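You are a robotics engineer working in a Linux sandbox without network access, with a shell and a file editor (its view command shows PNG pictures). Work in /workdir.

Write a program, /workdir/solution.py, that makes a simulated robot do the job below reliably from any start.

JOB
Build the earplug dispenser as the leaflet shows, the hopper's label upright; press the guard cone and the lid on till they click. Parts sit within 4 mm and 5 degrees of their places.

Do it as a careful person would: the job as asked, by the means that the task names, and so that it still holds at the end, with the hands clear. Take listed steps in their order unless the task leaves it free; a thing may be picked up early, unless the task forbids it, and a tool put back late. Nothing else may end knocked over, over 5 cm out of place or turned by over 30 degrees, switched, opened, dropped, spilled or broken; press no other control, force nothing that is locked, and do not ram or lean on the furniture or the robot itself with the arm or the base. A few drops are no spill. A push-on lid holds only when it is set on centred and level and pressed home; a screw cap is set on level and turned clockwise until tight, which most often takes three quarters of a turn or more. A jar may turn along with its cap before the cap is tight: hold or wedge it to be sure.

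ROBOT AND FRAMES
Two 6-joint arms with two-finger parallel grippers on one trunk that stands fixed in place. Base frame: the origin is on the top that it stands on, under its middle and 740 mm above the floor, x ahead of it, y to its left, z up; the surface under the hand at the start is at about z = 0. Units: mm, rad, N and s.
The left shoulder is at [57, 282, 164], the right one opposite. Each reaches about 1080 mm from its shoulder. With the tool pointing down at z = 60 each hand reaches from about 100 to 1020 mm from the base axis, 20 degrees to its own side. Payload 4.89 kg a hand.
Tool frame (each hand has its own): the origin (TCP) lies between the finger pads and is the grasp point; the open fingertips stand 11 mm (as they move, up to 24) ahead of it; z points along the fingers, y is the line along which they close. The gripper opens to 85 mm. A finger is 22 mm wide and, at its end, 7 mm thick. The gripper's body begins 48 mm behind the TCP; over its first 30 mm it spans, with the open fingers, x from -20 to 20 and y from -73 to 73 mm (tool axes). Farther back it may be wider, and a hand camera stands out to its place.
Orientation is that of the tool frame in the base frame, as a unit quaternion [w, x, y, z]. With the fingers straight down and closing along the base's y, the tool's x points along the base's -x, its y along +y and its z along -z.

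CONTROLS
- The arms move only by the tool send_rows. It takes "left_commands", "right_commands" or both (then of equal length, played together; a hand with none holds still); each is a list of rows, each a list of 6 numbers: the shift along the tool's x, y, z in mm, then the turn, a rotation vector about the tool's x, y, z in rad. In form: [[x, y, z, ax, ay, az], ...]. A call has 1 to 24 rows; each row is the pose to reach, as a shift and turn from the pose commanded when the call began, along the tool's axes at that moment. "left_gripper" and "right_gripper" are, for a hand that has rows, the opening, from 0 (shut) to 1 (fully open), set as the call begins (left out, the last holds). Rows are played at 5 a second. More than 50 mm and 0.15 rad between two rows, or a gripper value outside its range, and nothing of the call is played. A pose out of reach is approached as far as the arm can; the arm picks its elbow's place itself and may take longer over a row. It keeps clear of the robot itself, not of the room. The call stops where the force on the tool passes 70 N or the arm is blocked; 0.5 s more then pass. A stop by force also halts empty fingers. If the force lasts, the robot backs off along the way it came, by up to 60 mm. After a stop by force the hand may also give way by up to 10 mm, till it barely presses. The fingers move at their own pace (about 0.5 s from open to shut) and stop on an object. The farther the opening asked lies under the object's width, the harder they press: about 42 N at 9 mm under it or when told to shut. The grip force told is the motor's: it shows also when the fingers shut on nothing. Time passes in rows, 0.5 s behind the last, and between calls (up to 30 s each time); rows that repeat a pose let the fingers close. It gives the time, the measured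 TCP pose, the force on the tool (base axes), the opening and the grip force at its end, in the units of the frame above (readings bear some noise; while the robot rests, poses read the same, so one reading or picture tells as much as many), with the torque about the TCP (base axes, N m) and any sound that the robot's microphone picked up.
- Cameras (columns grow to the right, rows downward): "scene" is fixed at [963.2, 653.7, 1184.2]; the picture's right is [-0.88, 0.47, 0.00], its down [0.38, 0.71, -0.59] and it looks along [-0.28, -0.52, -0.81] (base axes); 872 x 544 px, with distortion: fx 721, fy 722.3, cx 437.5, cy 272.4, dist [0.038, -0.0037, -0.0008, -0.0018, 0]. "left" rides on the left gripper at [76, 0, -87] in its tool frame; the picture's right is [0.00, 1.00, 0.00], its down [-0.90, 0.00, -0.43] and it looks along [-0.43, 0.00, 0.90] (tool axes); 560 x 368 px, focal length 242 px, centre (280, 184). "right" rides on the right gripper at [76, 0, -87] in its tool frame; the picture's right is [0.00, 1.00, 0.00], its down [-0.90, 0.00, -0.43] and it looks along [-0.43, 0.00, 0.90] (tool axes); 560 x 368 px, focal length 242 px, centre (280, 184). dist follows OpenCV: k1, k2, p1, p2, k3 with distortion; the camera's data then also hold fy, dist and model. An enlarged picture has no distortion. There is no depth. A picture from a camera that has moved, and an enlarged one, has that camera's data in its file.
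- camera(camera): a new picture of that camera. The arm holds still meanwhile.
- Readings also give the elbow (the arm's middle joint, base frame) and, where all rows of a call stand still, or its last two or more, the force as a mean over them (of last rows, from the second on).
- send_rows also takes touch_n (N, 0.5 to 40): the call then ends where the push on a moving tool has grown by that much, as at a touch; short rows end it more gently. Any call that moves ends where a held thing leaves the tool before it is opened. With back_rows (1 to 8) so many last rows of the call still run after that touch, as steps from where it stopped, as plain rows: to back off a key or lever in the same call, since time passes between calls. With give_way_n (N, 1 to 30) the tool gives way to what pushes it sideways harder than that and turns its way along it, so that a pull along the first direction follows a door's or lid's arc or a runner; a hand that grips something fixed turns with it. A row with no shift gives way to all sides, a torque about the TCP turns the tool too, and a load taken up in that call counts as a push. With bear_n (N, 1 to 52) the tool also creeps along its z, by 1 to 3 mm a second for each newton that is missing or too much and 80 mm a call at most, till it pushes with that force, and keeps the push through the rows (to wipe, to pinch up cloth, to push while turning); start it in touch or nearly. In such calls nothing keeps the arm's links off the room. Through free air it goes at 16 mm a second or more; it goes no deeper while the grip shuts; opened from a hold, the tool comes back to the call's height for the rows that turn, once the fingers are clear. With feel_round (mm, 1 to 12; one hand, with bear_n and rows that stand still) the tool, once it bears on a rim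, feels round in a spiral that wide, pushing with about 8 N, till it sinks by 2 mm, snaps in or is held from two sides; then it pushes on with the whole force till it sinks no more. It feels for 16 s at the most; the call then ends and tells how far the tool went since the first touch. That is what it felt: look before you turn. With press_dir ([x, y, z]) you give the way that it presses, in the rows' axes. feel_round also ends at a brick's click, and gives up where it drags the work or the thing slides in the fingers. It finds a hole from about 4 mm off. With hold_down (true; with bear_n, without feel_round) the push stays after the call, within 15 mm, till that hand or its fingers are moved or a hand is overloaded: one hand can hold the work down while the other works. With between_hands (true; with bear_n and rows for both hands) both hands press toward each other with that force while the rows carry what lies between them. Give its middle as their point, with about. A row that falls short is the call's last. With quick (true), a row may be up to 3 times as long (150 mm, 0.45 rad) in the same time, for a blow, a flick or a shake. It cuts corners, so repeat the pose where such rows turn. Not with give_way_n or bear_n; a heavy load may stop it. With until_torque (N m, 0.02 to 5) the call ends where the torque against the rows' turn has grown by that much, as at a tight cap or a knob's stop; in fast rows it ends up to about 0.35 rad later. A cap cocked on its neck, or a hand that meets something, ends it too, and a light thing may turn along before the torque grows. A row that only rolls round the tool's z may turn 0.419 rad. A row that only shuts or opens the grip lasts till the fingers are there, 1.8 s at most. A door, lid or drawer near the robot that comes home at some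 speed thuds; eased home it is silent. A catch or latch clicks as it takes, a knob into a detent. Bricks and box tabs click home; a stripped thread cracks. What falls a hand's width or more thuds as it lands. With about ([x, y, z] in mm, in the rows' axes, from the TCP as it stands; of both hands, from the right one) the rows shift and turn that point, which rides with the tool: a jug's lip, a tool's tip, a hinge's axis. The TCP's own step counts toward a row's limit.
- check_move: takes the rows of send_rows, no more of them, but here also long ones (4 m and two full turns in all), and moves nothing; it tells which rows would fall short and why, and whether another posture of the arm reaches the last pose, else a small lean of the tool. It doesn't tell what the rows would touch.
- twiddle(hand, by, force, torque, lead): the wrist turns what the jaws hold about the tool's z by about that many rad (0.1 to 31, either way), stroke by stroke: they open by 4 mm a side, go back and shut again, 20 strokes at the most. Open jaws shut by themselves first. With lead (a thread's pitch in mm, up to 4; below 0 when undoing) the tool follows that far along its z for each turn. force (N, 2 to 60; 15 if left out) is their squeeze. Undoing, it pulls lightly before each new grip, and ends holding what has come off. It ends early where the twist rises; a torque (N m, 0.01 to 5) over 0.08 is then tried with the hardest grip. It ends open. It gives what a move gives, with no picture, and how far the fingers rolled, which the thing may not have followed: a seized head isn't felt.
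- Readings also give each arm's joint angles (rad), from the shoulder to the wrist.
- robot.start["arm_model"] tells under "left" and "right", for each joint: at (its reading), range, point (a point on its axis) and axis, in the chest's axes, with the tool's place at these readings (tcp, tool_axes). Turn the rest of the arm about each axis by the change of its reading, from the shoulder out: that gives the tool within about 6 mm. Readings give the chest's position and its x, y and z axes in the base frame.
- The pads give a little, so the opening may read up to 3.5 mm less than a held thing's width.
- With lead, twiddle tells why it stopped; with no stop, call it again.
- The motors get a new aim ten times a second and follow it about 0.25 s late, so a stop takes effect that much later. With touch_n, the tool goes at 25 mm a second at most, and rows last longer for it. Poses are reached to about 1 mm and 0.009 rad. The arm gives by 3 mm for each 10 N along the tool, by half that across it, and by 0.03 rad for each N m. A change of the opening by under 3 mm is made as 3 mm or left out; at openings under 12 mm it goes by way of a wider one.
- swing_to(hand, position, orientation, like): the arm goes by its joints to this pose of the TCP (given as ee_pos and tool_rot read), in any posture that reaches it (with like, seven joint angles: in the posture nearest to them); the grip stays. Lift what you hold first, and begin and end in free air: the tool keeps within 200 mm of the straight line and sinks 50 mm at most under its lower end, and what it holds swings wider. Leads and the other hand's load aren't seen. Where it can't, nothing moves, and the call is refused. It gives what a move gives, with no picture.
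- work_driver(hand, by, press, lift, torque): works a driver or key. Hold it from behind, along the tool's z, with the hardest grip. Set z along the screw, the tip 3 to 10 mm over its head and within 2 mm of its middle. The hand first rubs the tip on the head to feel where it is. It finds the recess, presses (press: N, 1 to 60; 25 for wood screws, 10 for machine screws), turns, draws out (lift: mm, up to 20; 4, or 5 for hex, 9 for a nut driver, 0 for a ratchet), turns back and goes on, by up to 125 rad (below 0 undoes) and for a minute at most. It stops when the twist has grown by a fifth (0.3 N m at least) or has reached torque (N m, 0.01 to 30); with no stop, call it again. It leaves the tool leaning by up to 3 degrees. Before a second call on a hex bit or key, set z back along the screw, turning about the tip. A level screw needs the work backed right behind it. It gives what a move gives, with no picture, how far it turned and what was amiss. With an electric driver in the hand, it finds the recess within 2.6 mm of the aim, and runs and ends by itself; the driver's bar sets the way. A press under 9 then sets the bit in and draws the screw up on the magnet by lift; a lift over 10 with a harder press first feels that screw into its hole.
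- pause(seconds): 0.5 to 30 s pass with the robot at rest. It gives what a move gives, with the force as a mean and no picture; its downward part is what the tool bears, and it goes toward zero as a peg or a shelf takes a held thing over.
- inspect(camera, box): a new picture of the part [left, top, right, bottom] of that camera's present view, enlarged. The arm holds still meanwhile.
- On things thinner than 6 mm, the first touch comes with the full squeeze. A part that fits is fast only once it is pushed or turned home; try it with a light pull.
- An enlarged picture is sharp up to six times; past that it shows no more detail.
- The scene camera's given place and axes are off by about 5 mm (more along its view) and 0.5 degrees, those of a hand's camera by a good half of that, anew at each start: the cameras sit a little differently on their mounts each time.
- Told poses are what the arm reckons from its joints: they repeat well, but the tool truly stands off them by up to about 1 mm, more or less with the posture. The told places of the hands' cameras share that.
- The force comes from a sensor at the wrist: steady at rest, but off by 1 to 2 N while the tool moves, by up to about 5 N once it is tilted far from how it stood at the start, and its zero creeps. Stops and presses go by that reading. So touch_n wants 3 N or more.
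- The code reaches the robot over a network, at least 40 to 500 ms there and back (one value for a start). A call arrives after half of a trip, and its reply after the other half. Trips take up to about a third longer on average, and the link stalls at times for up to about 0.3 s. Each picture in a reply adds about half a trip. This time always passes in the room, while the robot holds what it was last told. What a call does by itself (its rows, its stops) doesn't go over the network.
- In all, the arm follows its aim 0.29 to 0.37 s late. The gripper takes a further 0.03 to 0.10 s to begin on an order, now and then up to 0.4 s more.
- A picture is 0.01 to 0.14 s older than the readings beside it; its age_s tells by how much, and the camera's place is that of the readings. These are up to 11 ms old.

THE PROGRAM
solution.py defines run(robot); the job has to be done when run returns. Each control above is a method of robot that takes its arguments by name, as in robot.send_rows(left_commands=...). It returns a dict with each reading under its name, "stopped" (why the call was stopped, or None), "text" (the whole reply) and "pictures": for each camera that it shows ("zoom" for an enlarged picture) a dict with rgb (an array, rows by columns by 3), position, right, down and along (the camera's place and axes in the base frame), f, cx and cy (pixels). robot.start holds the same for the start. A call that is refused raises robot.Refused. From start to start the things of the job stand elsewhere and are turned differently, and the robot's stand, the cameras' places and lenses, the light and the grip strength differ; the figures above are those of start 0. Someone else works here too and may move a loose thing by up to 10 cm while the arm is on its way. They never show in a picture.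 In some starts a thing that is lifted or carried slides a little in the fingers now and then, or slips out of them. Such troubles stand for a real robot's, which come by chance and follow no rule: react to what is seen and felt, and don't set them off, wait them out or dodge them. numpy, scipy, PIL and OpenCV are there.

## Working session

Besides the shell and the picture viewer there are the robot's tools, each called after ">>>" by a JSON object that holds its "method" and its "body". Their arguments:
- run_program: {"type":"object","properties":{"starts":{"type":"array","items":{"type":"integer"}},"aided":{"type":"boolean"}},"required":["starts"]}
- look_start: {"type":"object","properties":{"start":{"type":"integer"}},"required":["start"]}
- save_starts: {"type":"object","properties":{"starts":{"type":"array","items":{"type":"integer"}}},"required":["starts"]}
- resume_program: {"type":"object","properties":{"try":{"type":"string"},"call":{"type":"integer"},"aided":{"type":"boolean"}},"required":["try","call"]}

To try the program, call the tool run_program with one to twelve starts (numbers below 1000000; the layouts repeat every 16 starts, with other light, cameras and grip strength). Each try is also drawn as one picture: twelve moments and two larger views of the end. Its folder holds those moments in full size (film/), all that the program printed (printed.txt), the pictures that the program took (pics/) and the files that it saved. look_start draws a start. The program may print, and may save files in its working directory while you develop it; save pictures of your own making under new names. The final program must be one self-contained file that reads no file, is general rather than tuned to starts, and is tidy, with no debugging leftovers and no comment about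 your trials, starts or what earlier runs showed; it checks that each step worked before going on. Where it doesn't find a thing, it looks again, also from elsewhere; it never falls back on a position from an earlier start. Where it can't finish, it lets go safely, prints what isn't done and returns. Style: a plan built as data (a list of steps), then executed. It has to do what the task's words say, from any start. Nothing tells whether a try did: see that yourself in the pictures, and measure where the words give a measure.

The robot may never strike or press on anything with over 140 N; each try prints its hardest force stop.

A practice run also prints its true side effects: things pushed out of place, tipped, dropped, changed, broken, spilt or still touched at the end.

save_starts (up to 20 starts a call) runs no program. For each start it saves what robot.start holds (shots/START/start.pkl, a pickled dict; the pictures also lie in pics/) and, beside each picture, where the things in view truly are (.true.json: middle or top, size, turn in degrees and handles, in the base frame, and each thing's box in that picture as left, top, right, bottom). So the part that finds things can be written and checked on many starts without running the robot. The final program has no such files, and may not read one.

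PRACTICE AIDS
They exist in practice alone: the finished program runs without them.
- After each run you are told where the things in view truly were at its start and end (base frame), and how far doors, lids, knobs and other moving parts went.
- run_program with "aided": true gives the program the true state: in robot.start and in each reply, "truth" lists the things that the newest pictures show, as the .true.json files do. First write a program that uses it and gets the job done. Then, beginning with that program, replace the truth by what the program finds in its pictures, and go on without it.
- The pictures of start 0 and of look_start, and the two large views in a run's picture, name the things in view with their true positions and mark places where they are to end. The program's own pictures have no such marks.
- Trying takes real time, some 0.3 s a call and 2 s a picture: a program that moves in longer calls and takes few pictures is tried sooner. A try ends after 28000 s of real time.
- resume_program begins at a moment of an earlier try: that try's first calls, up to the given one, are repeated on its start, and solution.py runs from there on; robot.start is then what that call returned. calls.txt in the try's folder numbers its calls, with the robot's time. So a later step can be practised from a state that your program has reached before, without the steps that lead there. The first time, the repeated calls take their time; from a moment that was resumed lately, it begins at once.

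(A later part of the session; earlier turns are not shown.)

```bash
cd /workdir && cat src/1_head.py src/2_shapes.py src/4_arm.py
```

```text
"""Builds the earplug dispenser of the leaflet with two arms and their hand cameras.

Every part is a body of revolution, so it is found by fitting its circles to the edges in a
picture. The part in the fingers and the place it goes to are measured by the same camera,
and the last millimetres are done by touch. Lengths are in mm, angles in rad, poses are 4x4.
"""
from dataclasses import dataclass

import cv2
import numpy as np
from numpy.linalg import inv, norm
from scipy.ndimage import gaussian_filter1d
from scipy.optimize import linear_sum_assignment
from scipy.spatial.transform import Rotation


# ------------------------------------------------------------------------------------ poses

def pose(shift=(0, 0, 0), turn=(0, 0, 0)):
    """The pose with this position and this rotation vector."""
    result = np.eye(4)
    result[:3, :3] = Rotation.from_rotvec(turn).as_matrix()
    result[:3, 3] = shift
    return result


def upright(position, yaw=0.0):
    return pose(position, (0, 0, yaw))


def raised(frame, height):
    return pose((0, 0, height)) @ frame


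def apply(frame, points):
    return np.asarray(points, float) @ frame[:3, :3].T + frame[:3, 3]


def rotvec(frame):
    return Rotation.from_matrix(frame[:3, :3]).as_rotvec()


def yaw_of(frame):
    return np.arctan2(frame[1, 0] - frame[0, 1], frame[0, 0] + frame[1, 1])


def tilt_of(frame):
    return np.arccos(np.clip(frame[2, 2], -1, 1))


def footing(frame):
    """The upright pose on the table under a pose."""
    return upright((*frame[:2, 3], 0), yaw_of(frame))


def apart(a, b):
    """The horizontal distance between two poses."""
    return norm(a[:2, 3] - b[:2, 3])


def spaced(radius, count, first=0.0):
    angles = first + 2 * np.pi * np.arange(count) / count
    return [(radius * np.cos(a), radius * np.sin(a)) for a in angles]


def grid(reach, step):
    """Horizontal shifts that cover a square of this half width."""
    line = np.arange(-np.floor(reach / step), np.floor(reach / step) + 1) * step
    return np.array([(x, y, 0.0) for x in line for y in line])


def in_workplace(points):
    return (340 < points[..., 0]) & (points[..., 0] < 720) & (abs(points[..., 1]) < 540)


FINGERS_DOWN = pose(turn=(0, np.pi, 0))


def tool_at(position, yaw=0.0):
    """The tool pointing down; at yaw 0 its camera is on the robot's side."""
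    return upright(position, yaw) @ FINGERS_DOWN


def tool_yaw(tool):
    return yaw_of(tool @ FINGERS_DOWN)


# ----------------------------------------------------------------------------------- shapes

@dataclass
class Body:
    """A body of revolution: corners (radius, height, whether it shows as an edge) in order."""
    outline: list
    at: tuple = (0.0, 0.0)
    opaque: bool = True
    shiny: bool = False     # its sides mirror what is round them, so they count for less

    def sections(self):
        return [(*a[:2], *b[:2]) for a, b in zip(self.outline, self.outline[1:])]

    def edges(self, eye, spacing):
        """Points, with their directions, on the rims and on the sides as seen from the eye."""
        points, directions = [np.empty((0, 3))], [np.empty((0, 3))]
        for radius, height, shows in self.outline:
            if shows:
                count = max(12, int(2 * np.pi * radius / spacing))
                around = np.array(spaced(1.0, count))
                points.append(np.c_[radius * around + self.at, np.full(count, height)])
                directions.append(np.c_[-around[:, 1], around[:, 0], np.zeros(count)])
        toward = eye[:2] - self.at
        for r0, z0, r1, z1 in self.sections():
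            if r0 == r1 and z1 - z0 > 8 and norm(toward) > 1.2 * r0:
                heights = np.arange(z0 + 1.5, z1 - 1, spacing + 6 * self.shiny)
                for side in (-1, 1):
                    angle = np.arctan2(toward[1], toward[0]) + side * np.arccos(r0 / norm(toward))
                    line = self.at + r0 * np.array([np.cos(angle), np.sin(angle)])
                    points.append(np.c_[np.tile(line, (len(heights), 1)), heights])
                    directions.append(np.tile([0.0, 0.0, 1.0], (len(heights), 1)))
        return np.vstack(points), np.vstack(directions)

    def hides(self, eye, points):
        """Which of the points this body hides from the eye."""
        hidden = np.zeros(len(points), bool)
        if not self.opaque:
            return hidden
        ray = eye - points
        length = norm(ray, axis=1)
        dx, dy, dz = (ray / length[:, None]).T
        x, y, z = (points - (*self.at, 0)).T
        with np.errstate(all="ignore"):
            for r0, z0, r1, z1 in self.sections():
                if z0 == z1:
                    way = (z0 - z) / dz
                    radius = np.hypot(x + way * dx, y + way * dy)
                    hidden |= (way > 0.4) & (way < length) & ((radius - r0) * (radius - r1) < 0)
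                    continue
                slope = (r1 - r0) / (z1 - z0)
                radius, growth = r0 + slope * (z - z0), slope * dz
                a = dx * dx + dy * dy - growth * growth
                b = x * dx + y * dy - radius * growth
                root = np.sqrt(b * b - a * (x * x + y * y - radius * radius))
                for way in ((root - b) / a, (-root - b) / a):
                    height = z + way * dz
                    hidden |= (way > 0.4) & (way < length) & ((height - z0) * (height - z1) < 0)
        return hidden


@dataclass
class Block:
    """A box along the axes."""
    low: tuple
    high: tuple

    def hides(self, eye, points):
        with np.errstate(all="ignore"):
            ways = (np.array([self.low, self.high])[:, None] - points) / (eye - points)
        enter, leave = ways.min(axis=0).max(axis=1), ways.max(axis=0).min(axis=1)
        return (enter < leave) & (leave > 0) & (enter < 1)

    def points(self):
        lines = [np.linspace(a, b, int((b - a) / 8) + 2) for a, b in zip(self.low, self.high)]
        return np.stack(np.meshgrid(*lines), axis=-1).reshape(-1, 3)


@dataclass(eq=False)
class Shape:
    """A part, with its origin on its axis at its lowest point."""
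    name: str
    bodies: list
    fold: int = 0           # looks the same after a turn of 1/fold; 0 for any turn

    def __post_init__(self):
        corners = [(np.hypot(*b.at) + r, z) for b in self.bodies for r, z, _ in b.outline]
        self.radius, self.height = np.max(corners, axis=0)
        self.middle = np.array([0, 0, self.height / 2])
        self.overturned = pose((0, 0, self.height), (np.pi, 0, 0))

    def core(self):
        """What does not change as the part turns."""
        return Shape(self.name, [b for b in self.bodies if not any(b.at)])


SOCKETS = spaced(56, 3, np.pi / 2)

FOOT = Shape("foot", [
    Body([(70, 0, 0), (70, 11.8, 1), (68, 14.2, 1), (26, 14.2, 0), (26, 17.3, 1),
          (23.6, 17.3, 1), (22.3, 16.3, 1), (22.3, 14.2, 0), (0, 14.2, 0)]),
    *[Body([(10.5, 14.2, 1), (10.5, 36, 1), (8.15, 36, 1), (6.15, 34, 1), (6.15, 14.2, 0)], at)
      for at in SOCKETS]], 3)
DISH = Shape("catch dish", [
    Body([(0, 0, 0), (21.5, 0, 0), (21.5, 4, 0), (29, 13, 1), (29, 24, 1), (26.9, 24, 1),
          (20, 4, 1), (0, 4, 0)])])
LEG = Shape("leg", [
    Body([(0, 0, 0), (4.5, 0, 0), (5.95, 1.7, 1), (5.95, 88, 0), (4.46, 90, 1), (0, 90, 0)],
         shiny=True)])
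RACK = Shape("rack", [Body([(11, 0, 1), (11, 20, 1), (8.3, 20, 1), (8.3, 0, 0)])])
RACKED_LEG = Shape("leg", RACK.bodies + LEG.bodies)
HOUSING = Shape("wheel housing", [
    Body([(0, 13, 0), (46, 13, 1), (46, 43.8, 1), (44, 43.8, 1), (42.6, 42.2, 0), (42.6, 29.8, 1),
          (39, 29.8, 1), (39, 16.3, 1), (4, 16.3, 0), (4, 53, 0), (2.5, 55, 1), (0, 55, 0)]),
    *[Body([(0, 0, 0), (11, 0, 1), (11, 19.5, 1), (9.9, 21.8, 1), (0, 21.8, 0)], at)
      for at in SOCKETS]], 3)
WHEEL = Shape("metering wheel", [
    Body([(0, 0, 0), (38, 0, 0), (38, 13, 1), (11, 13, 1), (11, 28, 1), (4.4, 28, 1),
          (4.4, 0, 0)]),
    *[Body([(7.9, 13, 1)], at) for at in spaced(26, 6)]], 6)
CONE = Shape("guard cone", [
    Body([(0, 0, 0), (27, 0, 0), (27, 2, 1), (9, 12, 1), (9, 25, 1), (7, 28, 1), (0, 28, 0)])])
HOPPER = Shape("hopper", [
    Body([(42, 0, 1), (42, 95, 1), (39.5, 95, 1), (39.5, 0, 1)], opaque=False),
    Body([(42.3, 65, 1), (42.3, 80, 1)])])
LID = Shape("lid", [
    Body([(0, 0, 0), (39, 0, 0), (39, 7, 0), (44, 7, 1), (44, 11, 1), (13, 13, 1), (13, 30, 1),
          (11, 33, 1), (0, 33, 0)])])

CAMERA = Block((20, -20, -120), (100, 20, -70))


def fingertip(opening):
    """How far the fingertips stand ahead of the TCP; they swing on links of 57 mm."""
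    return np.sqrt(57.0 ** 2 - (opening / 2 - 5.5) ** 2) - 32.5


def gripper_blocks(opening):
    """The gripper, a little enlarged, in the tool's frame."""
    inner, tip = opening / 2 + 0.6, fingertip(opening)
    blocks = [Block((-21, -74, -80), (21, 74, -47))]
    for depth, gap, thickness, front, back in ((11.7, 0, 8, tip + 0.8, tip - 39),
                                               (8, 3, 16, tip - 10, tip - 39),
                                               (15, 3, 36, tip - 34, -48)):
        blocks.append(Block((-depth, inner + gap, back), (depth, inner + thickness, front)))
        blocks.append(Block((-depth, -inner - thickness, back), (depth, -inner - gap, front)))
    return blocks


# ------------------------------------------------------------------------------------- arms

FULL_OPENING = 85.0


def camera_pose(picture):
    result = pose(picture["position"])
    axes = np.column_stack([picture["right"], picture["down"], picture["along"]])
    result[:3, :3] = Rotation.from_matrix(axes).as_matrix()
    return result


class Arm:
    """One arm with its gripper and camera."""

    def __init__(self, robot, side):
        self.robot, self.side = robot, side
        self.sign = 1 if side == "left" else -1
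        self.reading = robot.start
        self.lens = robot.start["pictures"][side]
        self.mount = inv(self.tool) @ camera_pose(self.lens)
        self.heard = ""

    @property
    def tool(self):
        w, x, y, z = self.reading[self.side + "_tool_rot"]
        turn = Rotation.from_quat([x, y, z, w]).as_rotvec()
        return pose(self.reading[self.side + "_ee_pos"], turn)

    @property
    def position(self):
        return self.tool[:3, 3]

    @property
    def opening(self):
        return self.reading[self.side + "_opening"]

    def call(self, control, **arguments):
        """Use one of the robot's controls, and keep what its reply tells of sounds."""
        reply = getattr(self.robot, control)(**arguments)
        self.heard += reply["text"]
        return reply

    def send(self, rows, opening=None, **options):
        """Play rows; returns why they were stopped, or None."""
        options[self.side + "_commands"] = np.round(rows, 5).tolist()
        if opening is not None:
            options[self.side + "_gripper"] = float(np.clip(opening / FULL_OPENING, 0, 1))
        self.reading = self.call("send_rows", **options)
        return self.reading["stopped"]

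    def move(self, target, step=35.0, opening=None, rest=2, **options):
        """Go straight to a pose, by at most step a row; returns why it was stopped, or None."""
        while True:
            way = twist(inv(self.tool) @ target)
            count = max(1, int(np.ceil(max(norm(way[:3]) / step, norm(way[3:]) / 0.12))))
            shares = np.arange(1, count + 1) / count
            if step > 10 and count > 1:
                shares = np.r_[0.4 / count, shares[:-1], 1 - 0.4 / count, 1]
            shares = np.r_[shares, np.ones(rest)]
            stopped = self.send(np.outer(shares[:24], way), opening, **options)
            if stopped or shares[:24][-1] == 1:
                return stopped

    def grip(self, opening):
        return self.send(np.zeros((3, 6)), opening)

    def rest(self):
        self.reading = self.call("pause", seconds=0.5)

    def look(self, points=None):
        """A picture, enlarged to hold just these points if there are any."""
        if points is None:
            picture = self.call("camera", camera=self.side)["pictures"][self.side]
        else:
            local = apply(inv(self.tool @ self.mount), points)
            pixels = local[:, :2] / np.maximum(local[:, 2:], 20) * self.lens["f"]
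            pixels += (self.lens["cx"], self.lens["cy"])
            size = np.array(self.lens["rgb"].shape[1::-1])
            share = np.clip(np.max(np.ptp(pixels, axis=0) / size), 0.2, 1.0)
            corner = np.clip((pixels.min(axis=0) + pixels.max(axis=0) - share * size) / 2,
                             0, (1 - share) * size)
            box = [int(v) for v in (*corner, *(corner + share * size))]
            picture = self.call("inspect", camera=self.side, box=box)["pictures"]["zoom"]
        return View(picture, self.tool @ self.mount, self.tool, self.opening)


def hull(shape, place, margin):
    """Points round a shape, to frame it in a picture."""
    points = [(body.at[0] + x, body.at[1] + y, z + rise)
              for body in shape.bodies for radius, z, _ in body.outline
              for x, y in spaced(radius + margin, 8) for rise in (-margin / 2, margin / 2)]
    return apply(place, points)
```

```bash
cd /workdir && cat -n src/5_job.py
```

```text
     1	# ------------------------------------------------------------------------------------- plan
     2	
     3	@dataclass
     4	class Grip:
     5	    height: float           # of the fingertips over the part's origin
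     6	    width: float
     7	    offset: float = 0.0     # from the part's axis, along the line of closing
     8	    lean: float = 0.0       # of the hand toward its camera, to keep the upper arm high
     9	
    10	    @property
    11	    def opening(self):
    12	        return self.width + 26
    13	
    14	    def frame(self, turn):
    15	        """The tool's pose in the part's frame."""
    16	        tcp = (0, self.offset, self.height + fingertip(self.width))
    17	        return upright((0, 0, 0), turn) @ tool_at(tcp) @ pose(turn=(0, -self.lean, 0))
    18	
    19	
    20	@dataclass
    21	class Step:
    22	    """One part to put on another."""
    23	    shape: Shape
    24	    base: Shape
    25	    seat: tuple             # where the part's origin goes, in the base's frame
    26	    depth: float            # how far the two slide into each other
    27	    slack: float            # how high over its seat the part may seem to be when it is home
    28	    grip: Grip
    29	    clicks: bool = False
    30	
    31	
    32	PLAN = [
    33	    Step(DISH, FOOT, (0, 0, 14.2), 3, 1.8, Grip(10, 58)),
    34	    *[Step(LEG, FOOT, (*socket, 14.2), 22, 4, Grip(50, 12, lean=0.26)) for socket in SOCKETS],
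    35	    Step(HOUSING, FOOT, (0, 0, 88.2), 16, 3, Grip(24, 8)),
    36	    Step(WHEEL, HOUSING, (0, 0, 16.3), 39, 3, Grip(15, 22)),
    37	    Step(CONE, HOUSING, (0, 0, 44.3), 11, 5, Grip(13.5, 18), clicks=True),
    38	    Step(HOPPER, HOUSING, (0, 0, 29.8), 14, 3, Grip(65, 2.5, 40.75)),
    39	    Step(LID, HOPPER, (0, 0, 88), 7, 4, Grip(15, 26), clicks=True),
    40	]
    41	
    42	
    43	# -------------------------------------------------------------------------------------- job
    44	
    45	TRAY_FLOOR = 4.0
    46	HEADROOM = 22.0                 # kept over things while travelling
    47	GLIMPSED, SEEN = 0.25, 0.35     # the scores that make a guess and a sighting
    48	OFF_SEAT, ASKEW = 2.5, 0.05     # a part that is farther off its seat is put in anew
    49	ATTEMPTS = 5
    50	CLICK, SLIP = "snap", "left the"    # in the robot's words
    51	LOOKOUTS = [(490, 0, 300), (490, -290, 300), (490, 290, 300),
    52	            (580, -150, 260), (580, 150, 260), (560, -420, 260), (560, 420, 260)]
    53	MEETING = (540, 0, 240)         # where one hand passes a leg to the other
    54	CROSSWISE = pose((-19.5, 0, 16), (0, np.pi / 2, 0))     # the tool on a lying leg, in its frame
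    55	TURNS = np.arange(-np.pi, np.pi, np.pi / 18)
    56	
    57	
    58	class Mishap(Exception):
    59	    """Something went wrong that another attempt may put right."""
    60	
    61	
    62	class Stuck(Exception):
    63	    """The job cannot go on."""
    64	
    65	
    66	@dataclass(eq=False)
    67	class Part:
    68	    shape: Shape
    69	    place: np.ndarray = None
    70	    built: bool = False
    71	    fell_from: float = 0.0  # after a fall, the height under which it must be
    72	
    73	    @property
    74	    def top(self):
    75	        return self.place[2, 3] + self.shape.height
    76	
    77	
    78	@dataclass
    79	class Load:
    80	    """A part in the fingers."""
    81	    arm: Arm
    82	    part: Part
    83	    hold: np.ndarray        # the part's pose in the tool's frame
    84	    width: float
    85	    source: np.ndarray      # where it was taken from
    86	
    87	
    88	def crowding(tool, opening, parts):
    89	    """How far the hand and its camera's line of sight intrude on the room round these parts."""
    90	    sight_line = np.linspace((76, 0, -87), (20, 0, 10), 20)
    91	    blocks = (*gripper_blocks(opening), CAMERA)
    92	    points = apply(tool, np.vstack([sight_line, *(block.points() for block in blocks)]))
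    93	    gaps = [points[:, 2] - TRAY_FLOOR]
    94	    for part in parts:
    95	        local = apply(inv(part.place), points)
    96	        for body in part.shape.bodies:
    97	            radius, top, _ = np.max(body.outline, axis=0)
    98	            gaps.append(np.maximum(norm(local[:, :2] - body.at, axis=1) - radius,
    99	                                   abs(local[:, 2] - top / 2) - top / 2))
   100	    return np.square(np.clip(8 - np.array(gaps), 0, None)).sum()
   101	
   102	
   103	def levelled(place, limit=0.035):
   104	    """A pose without its lean, if that is no more than a picture's error."""
   105	    return upright(place[:3, 3], yaw_of(place)) if tilt_of(place) < limit else place
   106	
   107	
   108	def lies(place):
   109	    return tilt_of(place) > 1.2
   110	
   111	
   112	class Job:
   113	    def __init__(self, robot):
   114	        self.left, self.right = self.arms = Arm(robot, "left"), Arm(robot, "right")
   115	        self.foot = Part(FOOT, built=True)
   116	        self.parts = [self.foot, *(Part(step.shape) for step in PLAN)]
   117	        self.load = None
   118	
   119	    def around(self, part):
   120	        return [p for p in self.parts if p is not part and p.place is not None]
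   121	
   122	    def cover(self, part):
   123	        """What may hide a part, as shapes with their poses."""
   124	        return [(p.shape, p.place) for p in self.around(part) if apart(p.place, part.place) < 170]
   125	
   126	    def arm_for(self, point):
   127	        middle = 0 if self.foot.place is None else self.foot.place[1, 3] / 2
   128	        return self.left if point[1] > middle else self.right
   129	
   130	    def other(self, arm):
   131	        return self.right if arm is self.left else self.left
   132	
   133	    def load_of(self, arm):
   134	        return self.load if self.load and self.load.arm is arm else None
   135	
   136	    # ---- moving
   137	
   138	    def move(self, arm, target, **options):
   139	        """A straight move that keeps track of the held part; returns whether it touched."""
   140	        start = arm.position
   141	        stopped = arm.move(target, **options)
   142	        self.feel_grip(arm)
   143	        if stopped and "touch_n" not in options:
   144	            back = start - arm.position
   145	            arm.move(pose(back * 40 / max(40, norm(back))) @ arm.tool)
   146	            raise Mishap(f"the {arm.side} arm met something")
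   147	        return bool(stopped)
   148	
   149	    def feel_grip(self, arm):
   150	        """Follow the held part with the hand, and notice if it is gone."""
   151	        load = self.load_of(arm)
   152	        if load:
   153	            part = load.part
   154	            part.place = arm.tool @ load.hold
   155	            if arm.opening < load.width - 2.5 or SLIP in (arm.reading["stopped"] or ""):
   156	                part.fell_from, self.load = part.top + 15, None
   157	                below = raised(footing(part.place), TRAY_FLOOR)
   158	                part.place = load.source if apart(below, load.source) < 15 else below
   159	                arm.grip(load.width + 10)
   160	                raise Mishap("it slipped out of the fingers")
   161	
   162	    def highest(self, places, but):
   163	        """The height of the things near some places."""
   164	        return max([30.0, *(p.top for p in self.around(but) if
   165	                            norm(places - p.place[:2, 3], axis=1).min() < p.shape.radius + 130)])
   166	
   167	    def clear_level(self, arm, start, goal):
   168	        """The TCP's height at which the hand and its load pass over everything near a way."""
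   169	        load = self.load_of(arm)
   170	        top = self.highest(np.linspace(start[:2], goal[:2], 12), load and load.part)
   171	        tallest = TRAY_FLOOR + HOPPER.height
   172	        unseen = [tallest if p.place is None else p.fell_from for p in self.parts]
   173	        return max(top, *unseen) + HEADROOM + max(25.0, inv(load.hold)[2, 3] if load else 0)
   174	
   175	    def cross(self, arm, target, opening=None):
   176	        """Go up, across and down to a pose; only empty fingers take the opening."""
   177	        opening = None if self.load_of(arm) else opening
   178	        level = self.clear_level(arm, arm.position, target[:3, 3])
   179	        if apart(arm.tool, target) < 6:
   180	            level = min(level, max(arm.position[2], target[2, 3]))
   181	        if level > arm.position[2] + 1:
   182	            self.move(arm, raised(arm.tool, level - arm.position[2]), rest=0)
   183	        above = max(0.0, level - target[2, 3])
   184	        self.move(arm, raised(target, above), opening=opening, rest=3 if above < 1 else 0)
   185	        if above >= 1 and self.move(arm, target, step=5, touch_n=8, rest=3):
   186	            self.move(arm, raised(arm.tool, 20))
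   187	            raise Mishap("the hand met something on its way down")
   188	
   189	    def park(self, arm):
   190	        place = (490, 300 * arm.sign, 300)
   191	        if norm(arm.position - place) > 10:
   192	            self.cross(arm, tool_at(place), FULL_OPENING)
   193	
   194	    def travel(self, arm, target, opening=None):
   195	        """Cross to a pose, with the other arm out of the way."""
   196	        self.park(self.other(arm))
   197	        self.cross(arm, target, opening)
   198	
   199	    def roomiest(self, tools, opening, part):
   200	        """Of some tool poses, the one that leaves most room and turns the wrist least."""
   201	        return min((tool for tool in tools if abs(tool_yaw(tool)) < 1.5),
   202	                   key=lambda t: crowding(t, opening, self.around(part)) + 30 * tool_yaw(t) ** 2)
   203	
   204	    # ---- looking
   205	
   206	    def put(self, part, place):
   207	        """Note a part's pose; what is built moves as one."""
   208	        if part.built and part.place is not None:
   209	            shift = footing(place) @ inv(footing(part.place))
   210	            for other in self.parts:
   211	                if other.built:
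   212	                    other.place = shift @ other.place
   213	        else:
   214	            part.place = place
   215	
   216	    def sight(self, arm, part, reach, rises=(0,), least=SEEN):
   217	        """Measure a part near where it is believed to be; returns whether it is there."""
   218	        view, cover = arm.look(hull(part.shape, part.place, reach + 5)), self.cover(part)
   219	        if part.fell_from:
   220	            self.blot_others(part, view)
   221	        freedom = STANDING if part.built or part.shape is LEG else LEANING
   222	        score, place = track(part.shape, part.place, view, freedom, cover, reach, rises)
   223	        if part.shape is LEG:
   224	            rack = raised(footing(part.place), TRAY_FLOOR)
   225	            racked, rack = track(RACKED_LEG, rack, view, STANDING, cover, reach)
   226	            if min(racked, view.score(RACK, rack, [(LEG, rack)])) > SEEN:
   227	                score, place = track(LEG, rack, view, STANDING, [(RACK, rack)], 1)
   228	        if part.shape is HOPPER and not part.built:
   229	            if view.score(HOPPER, place @ HOPPER.overturned, cover) > max(score + 0.05, SEEN):
   230	                raise Stuck("the hopper stands with its label upside down")
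   231	        if score > least:
   232	            self.put(part, place)
   233	        return score > least
   234	
   235	    def blot_others(self, part, view):
   236	        """Keep the other parts in a picture from being taken for this one."""
   237	        for other in self.around(part):
   238	            cover = [(s, place) for s, place in self.cover(other) if place is not part.place]
   239	            if not other.built:
   240	                score, place = track(other.shape, other.place, view, STANDING, cover, 8)
   241	                if score > SEEN:
   242	                    view.blot(other.shape, place, cover)
   243	            elif not part.built:
   244	                view.blot(other.shape, other.place, cover)
   245	
   246	    def spot(self, part, view):
   247	        """Where a wide picture suggests that a part is, likeliest first."""
   248	        self.blot_others(part, view)
   249	        level, yaw = (0 if part.built else TRAY_FLOOR), 0
   250	        if part.built and part.place is not None:
   251	            level, yaw = part.place[2, 3], yaw_of(part.place)
   252	        below = upright((*view.tool[:2, 3], 0), yaw)
   253	        cover = [(self.load.part.shape, self.load.part.place)] if self.load else []
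   254	        found = [pair for shape in [part.shape] + [RACKED_LEG] * (part.shape is LEG)
   255	                 for pair in candidates(shape, view, [raised(below, level)], 200, cover, 5)]
   256	        if part.fell_from and part.shape is LEG:
   257	            others = [(p.shape, p.place) for p in self.around(part)]
   258	            found.append(lying_leg(view, view.tool[:3, 3], 160, others))
   259	        elif part.fell_from:
   260	            levels = np.arange(2, self.highest(below[None, :2, 3], part) + 10, 8)
   261	            found += candidates(part.shape, view, [raised(below, z) for z in levels], 80,
   262	                                count=6, leaning=True)
   263	        return [place for score, place in sorted(found, key=lambda pair: -pair[0])
   264	                if score > GLIMPSED and in_workplace(place[:3, 3])]
   265	
   266	    def guesses(self, part):
   267	        """Places where a part may be, from ever more points of view."""
   268	        lookouts = list(LOOKOUTS)
   269	        if part.place is not None:
   270	            x, y = part.place[:2, 3]
   271	            lookouts.sort(key=lambda lookout: np.hypot(lookout[0] - x, lookout[1] - y))
   272	            lookouts.insert(0, (max(x, 420), y, self.highest(np.array([(x, y)]), part) + 140))
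   273	            yield part.place
   274	        for lookout in lookouts:
   275	            arm = self.load.arm if self.load else self.arm_for(lookout)
   276	            level = max(lookout[2], self.clear_level(arm, lookout, lookout))
   277	            self.travel(arm, tool_at((*lookout[:2], level)), FULL_OPENING)
   278	            yield from self.spot(part, arm.look())[:2]
   279	        raise Stuck(f"the {part.shape.name} is not to be seen")
   280	
   281	    def survey(self):
   282	        """Note where the loose parts stand, sharing out what is seen among them."""
   283	        loose, found = self.parts[1:], []
   284	        for arm in self.arms:
   285	            self.park(arm)
   286	            view, middle = arm.look(), upright((540, arm.position[1], TRAY_FLOOR))
   287	            for shape in dict.fromkeys(part.shape for part in loose):
   288	                found += [(score, place, shape) for score, place in
   289	                          candidates(RACKED_LEG if shape is LEG else shape, view, [middle], 200)]
   290	        spots, offers = [], {}
   291	        for score, place, shape in sorted(found, key=lambda offer: -offer[0]):
   292	            near = [k for k, spot in enumerate(spots) if apart(spot, place) < 25]
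   293	            if score > GLIMPSED:
   294	                offers.setdefault((shape, (near or [len(spots)])[0]), (score, place))
   295	                spots += [] if near else [place]
   296	        table = [[offers.get((part.shape, k), (0, None)) for k in range(len(spots))]
   297	                 for part in loose]
   298	        scores = np.array([[score for score, _ in row] for row in table])
   299	        for row, column in zip(*linear_sum_assignment(scores, maximize=True)):
   300	            loose[row].place = table[row][column][1]
   301	
   302	    def calibrate(self, arm):
   303	        """Learn how a hand's camera sits on its mount, from three views of the bare foot."""
   304	        for guess in self.guesses(self.foot):
   305	            views = []
   306	            for yaw, height in ((0, 200), (1.3, 140), (-1.3, 140)):
   307	                self.travel(arm, tool_at((*guess[:2, 3], height), yaw), FULL_OPENING)
   308	                view = arm.look(hull(FOOT, guess, 14))
   309	                score, seen = track(FOOT, guess, view, LEANING, (), 12, np.linspace(-5, 5, 5))
   310	                if score < SEEN:
   311	                    break
   312	                views.append((view, seen))
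   313	            else:
   314	                mount, foot = calibrate(arm.mount, views, footing(guess))
   315	                if min(view.score(FOOT, foot) for view, _ in views) > SEEN:
   316	                    arm.mount, self.foot.place = mount, footing(foot)
   317	                    return
   318	
   319	    # ---- handling
   320	
   321	    def best_grip(self, step, part):
   322	        """The tool's pose in a part's frame that leaves most room."""
   323	        place = levelled(part.place)
   324	        tools = [place @ step.grip.frame(turn - yaw_of(place)) for turn in TURNS]
   325	        return inv(place) @ self.roomiest(tools, step.grip.opening, part)
   326	
   327	    def reach_standing(self, arm, step, part):
   328	        """Put the open fingers round a part; returns whether it is there."""
   329	        tool = part.place @ self.best_grip(step, part)
   330	        level = max(self.clear_level(arm, tool[:3, 3], tool[:3, 3]), part.top + 65)
   331	        self.travel(arm, tool_at((*tool[:2, 3], level), tool_yaw(tool)), step.grip.opening)
   332	        rises, least = (range(-12, 13, 4), GLIMPSED) if part.fell_from else ((-4, 0), SEEN)
   333	        if not self.sight(arm, part, 10, rises, least):
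   334	            return False
   335	        grip = self.best_grip(step, part)
   336	        tool = levelled(part.place) @ grip
   337	        self.move(arm, raised(tool, arm.position[2] - tool[2, 3]), rest=0)
   338	        if (self.move(arm, tool, step=5, touch_n=6, rest=3)
   339	                or not (self.sight(arm, part, 4, least=GLIMPSED) or part.fell_from)):
   340	            self.move(arm, raised(arm.tool, 30))
   341	            return False
   342	        tool = levelled(part.place) @ grip
   343	        if norm(tool[:3, 3] - arm.position) > 1.0:
   344	            self.move(arm, tool)
   345	        return True
   346	
   347	    def reach_lying(self, arm, step, part):
   348	        """Put the open fingers round the end of a lying leg; returns whether it is there."""
   349	        middle, opening = apply(part.place, LEG.middle), step.grip.width + 14
   350	        level = self.clear_level(arm, middle, middle)
   351	        self.travel(arm, tool_at((middle[0] + 30, middle[1], level)), opening)
   352	        view = arm.look(hull(LEG, part.place, 60))
   353	        score, place = lying_leg(view, middle, 30, self.cover(part))
   354	        if score < GLIMPSED:
   355	            return False
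   356	        ends = [place, place @ LEG.overturned]
   357	        for end in sorted(ends, key=lambda end: abs(tool_yaw(end @ CROSSWISE))):
   358	            tool = end @ CROSSWISE
   359	            if abs(tool_yaw(tool)) < 2.3 and not crowding(raised(tool, 12), 0, self.around(part)):
   360	                self.move(arm, tool_at((*tool[:2, 3], level)), rest=0)
   361	                self.move(arm, raised(tool, level - tool[2, 3]), rest=0)
   362	                self.move(arm, raised(tool, 30), step=5, touch_n=6)
   363	                self.move(arm, raised(tool, -5), step=1.5, touch_n=4)
   364	                self.move(arm, raised(arm.tool, 2))
   365	                rise = arm.position[2] - tool[2, 3]
   366	                if rise < 18:
   367	                    part.place = raised(end, rise)
   368	                    return True
   369	                self.move(arm, raised(tool, level - tool[2, 3]), rest=0)
   370	        return False
   371	
   372	    def close_on(self, arm, grip):
   373	        """Shut the fingers; returns whether they hold a thing of the right width."""
   374	        arm.grip(0)
   375	        holds = abs(arm.opening - grip.width) < 3.5 and arm.opening > 1
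   376	        if not holds:
   377	            arm.grip(grip.opening)
   378	        return holds
   379	
   380	    def pick_up(self, step, part):
   381	        """Find a part, lift it, and measure how it sits in the fingers."""
   382	        for guess in self.guesses(part):
   383	            part.place, arm = guess, self.arm_for(guess[:3, 3])
   384	            reach = self.reach_lying if lies(guess) else self.reach_standing
   385	            if reach(arm, step, part) and self.close_on(arm, step.grip):
   386	                break
   387	        place, part.fell_from = levelled(part.place), 0.0
   388	        self.load = Load(arm, part, inv(arm.tool) @ place, arm.opening, place)
   389	        self.move(arm, raised(arm.tool, 30), step=10, rest=3)
   390	        if lies(place):
   391	            self.hand_over(step.grip)
   392	        self.check_hold()
   393	
   394	    def hand_over(self, grip):
   395	        """Turn a leg that is held crosswise upright, and pass it to the other hand."""
   396	        load, giver, taker = self.load, self.load.arm, self.other(self.load.arm)
   397	        place, tool = upright(MEETING), upright(MEETING) @ grip.frame(0)
   398	        self.travel(giver, tool_at((MEETING[0], -giver.sign * 20, MEETING[2])))
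   399	        self.carry(upright(MEETING, -giver.sign * np.pi / 2))
   400	        self.move(taker, raised(tool, 80), opening=grip.opening + 20)
   401	        if self.move(taker, tool, step=5, touch_n=6, rest=3) or not self.close_on(taker, grip):
   402	            self.move(taker, raised(tool, 80))
   403	            raise Stuck("the fallen leg could not be passed to the other hand")
   404	        giver.grip(grip.opening)
   405	        self.load = Load(taker, load.part, inv(taker.tool) @ place, taker.opening, load.source)
   406	        self.move(giver, giver.tool @ pose((0, 0, -150)))
   407	        self.park(giver)
   408	
   409	    def check_hold(self):
   410	        """Measure the part in the fingers; returns how far its origin has moved there."""
   411	        arm, part = self.load.arm, self.load.part
   412	        hulls = [hull(part.shape, raised(part.place, rise), 12) for rise in (0, -10)]
   413	        view = arm.look(np.vstack(hulls))
   414	        score, place = track_held(part.shape, self.load.hold, view)
   415	        if score < GLIMPSED:
   416	            arm.rest()
   417	            self.feel_grip(arm)
   418	            return np.inf
   419	        moved = norm(place[:3, 3] - part.place[:3, 3])
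   420	        part.place, self.load.hold = place, inv(arm.tool) @ place
   421	        return moved
   422	
   423	    def carry(self, place, **options):
   424	        """Move the held part straight to a pose; returns whether it touched."""
   425	        return self.move(self.load.arm, place @ inv(self.load.hold), **options)
   426	
   427	    def line_up(self, step, base):
   428	        """Bring the held part to just over its place; returns its pose when seated."""
   429	        load, fold = self.load, step.shape.fold
   430	        turns = 2 * np.pi * np.arange(fold) / fold if fold else TURNS
   431	        for guess in self.guesses(base):
   432	            self.put(base, guess)
   433	            tools = [base.place @ upright(step.seat, turn) @ inv(load.hold) for turn in turns]
   434	            tool = self.roomiest(tools, step.grip.width + 10, load.part)
   435	            seat = inv(base.place) @ tool @ load.hold
   436	            self.travel(load.arm, raised(tool, step.depth + 35))
   437	            self.check_hold()
   438	            if self.sight(load.arm, base, 6):
   439	                break
   440	        goal = base.place @ seat
   441	        for _ in range(4):
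   442	            self.carry(raised(goal, step.depth + 6), step=8, rest=3)
   443	            if self.check_hold() < 1.0:
   444	                break
   445	        return goal
   446	
   447	    def is_home(self, step, goal):
   448	        return abs(self.load.part.place[2, 3] - goal[2, 3]) < step.slack
   449	
   450	    def insert(self, step, base):
   451	        """Lower the held part into its seat, and press it home if it clicks; returns its pose."""
   452	        arm = self.load.arm
   453	        for attempt in range(ATTEMPTS):
   454	            goal = self.line_up(step, base)
   455	            touched = self.carry(raised(goal, -7), step=1.5, touch_n=8)
   456	            if attempt and touched and not self.is_home(step, goal):
   457	                down = (-arm.tool[2, :3]).tolist()
   458	                arm.send(np.zeros((4, 6)), bear_n=10, feel_round=4, press_dir=down)
   459	                self.feel_grip(arm)
   460	            if self.is_home(step, goal) and (not step.clicks or self.press(arm)):
   461	                return goal
   462	            self.move(arm, raised(arm.tool, step.depth + 20), step=10)
   463	        raise Stuck(f"the {step.shape.name} does not go home")
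   464	
   465	    def press(self, arm):
   466	        """Push ever harder till there is a click; returns whether there was one."""
   467	        for force in (30, 40, 50):
   468	            if not self.has_clicked():
   469	                arm.send(np.zeros((8, 6)), bear_n=force)
   470	                self.feel_grip(arm)
   471	        return self.has_clicked()
   472	
   473	    def has_clicked(self):
   474	        return any(CLICK in arm.heard for arm in self.arms)
   475	
   476	    def let_go(self):
   477	        """Open gently and rise clear; returns the arm."""
   478	        load, self.load = self.load, None
   479	        for play in (4, 11):
   480	            load.arm.grip(load.width + play)
   481	        self.move(load.arm, raised(load.arm.tool, 30), step=10, rest=0)
   482	        self.move(load.arm, raised(load.arm.tool, 30), rest=3)
   483	        return load.arm
   484	
   485	    def check_seat(self, arm, step, part, goal):
   486	        """Look whether a part that was let go sits where it should."""
   487	        view = arm.look(hull(part.shape, goal, 12))
   488	        score, part.place = track(part.shape, goal, view, LEANING, self.cover(part))
   489	        error = inv(goal) @ part.place
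   490	        shift = apply(error, part.shape.middle) - part.shape.middle
   491	        angle = norm(rotvec(error)) if part.shape.fold else tilt_of(error)
   492	        seated = norm(shift[:2]) < OFF_SEAT and shift[2] < step.slack and angle < ASKEW
   493	        if score < GLIMPSED or not (seated or step.clicks):
   494	            raise Mishap("it did not stay in its seat")
   495	        part.place, part.built = goal, True
   496	
   497	    def carry_out(self, step, part):
   498	        """Do one step of the plan, anew after a mishap."""
   499	        base = next(p for p in self.parts if p.shape is step.base)
   500	        self.left.heard = self.right.heard = ""
   501	        for _ in range(ATTEMPTS):
   502	            try:
   503	                if not self.load:
   504	                    self.pick_up(step, part)
   505	                goal = self.insert(step, base)
   506	                self.check_seat(self.let_go(), step, part, goal)
   507	                return
   508	            except Mishap as mishap:
   509	                print(f"The {step.shape.name}: {mishap}.")
   510	                seat = base.place @ pose(step.seat)
   511	                if part.fell_from and apart(seat, part.place) < 15:
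   512	                    part.place = upright(seat[:3, 3], yaw_of(part.place))
   513	        raise Stuck(f"the {step.shape.name} could not be put in")
   514	
   515	    def build(self):
   516	        self.survey()
   517	        for arm in self.arms:
   518	            self.calibrate(arm)
   519	        for step, part in zip(PLAN, self.parts[1:]):
   520	            self.carry_out(step, part)
   521	
   522	    def put_back(self):
   523	        """Lower a part that is still held onto the place it came from, and let go."""
   524	        if self.load:
   525	            arm, tool = self.load.arm, self.load.source @ inv(self.load.hold)
   526	            level = self.clear_level(arm, arm.position, tool[:3, 3])
   527	            self.travel(arm, raised(tool, level - tool[2, 3]))
   528	            self.move(arm, raised(tool, -7), step=3, touch_n=6)
   529	            self.let_go()
   530	
   531	    def withdraw(self):
   532	        for arm in sorted(self.arms, key=lambda arm: arm.position[2]):
   533	            self.park(arm)
   534	
   535	
   536	def run(robot):
   537	    job = Job(robot)
   538	    for stage, failure in ((job.build, "The build is not finished"),
   539	                           (job.put_back, "A part is not put back"),
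   540	                           (job.withdraw, "The hands are not clear")):
   541	        try:
   542	            stage()
   543	        except (Stuck, Mishap, robot.Refused) as trouble:
   544	            print(f"{failure}: {trouble}.")
   545	    missing = ", ".join(part.shape.name for part in job.parts if not part.built)
   546	    print(f"Not put in: {missing}." if missing else "The dispenser is built.")
```

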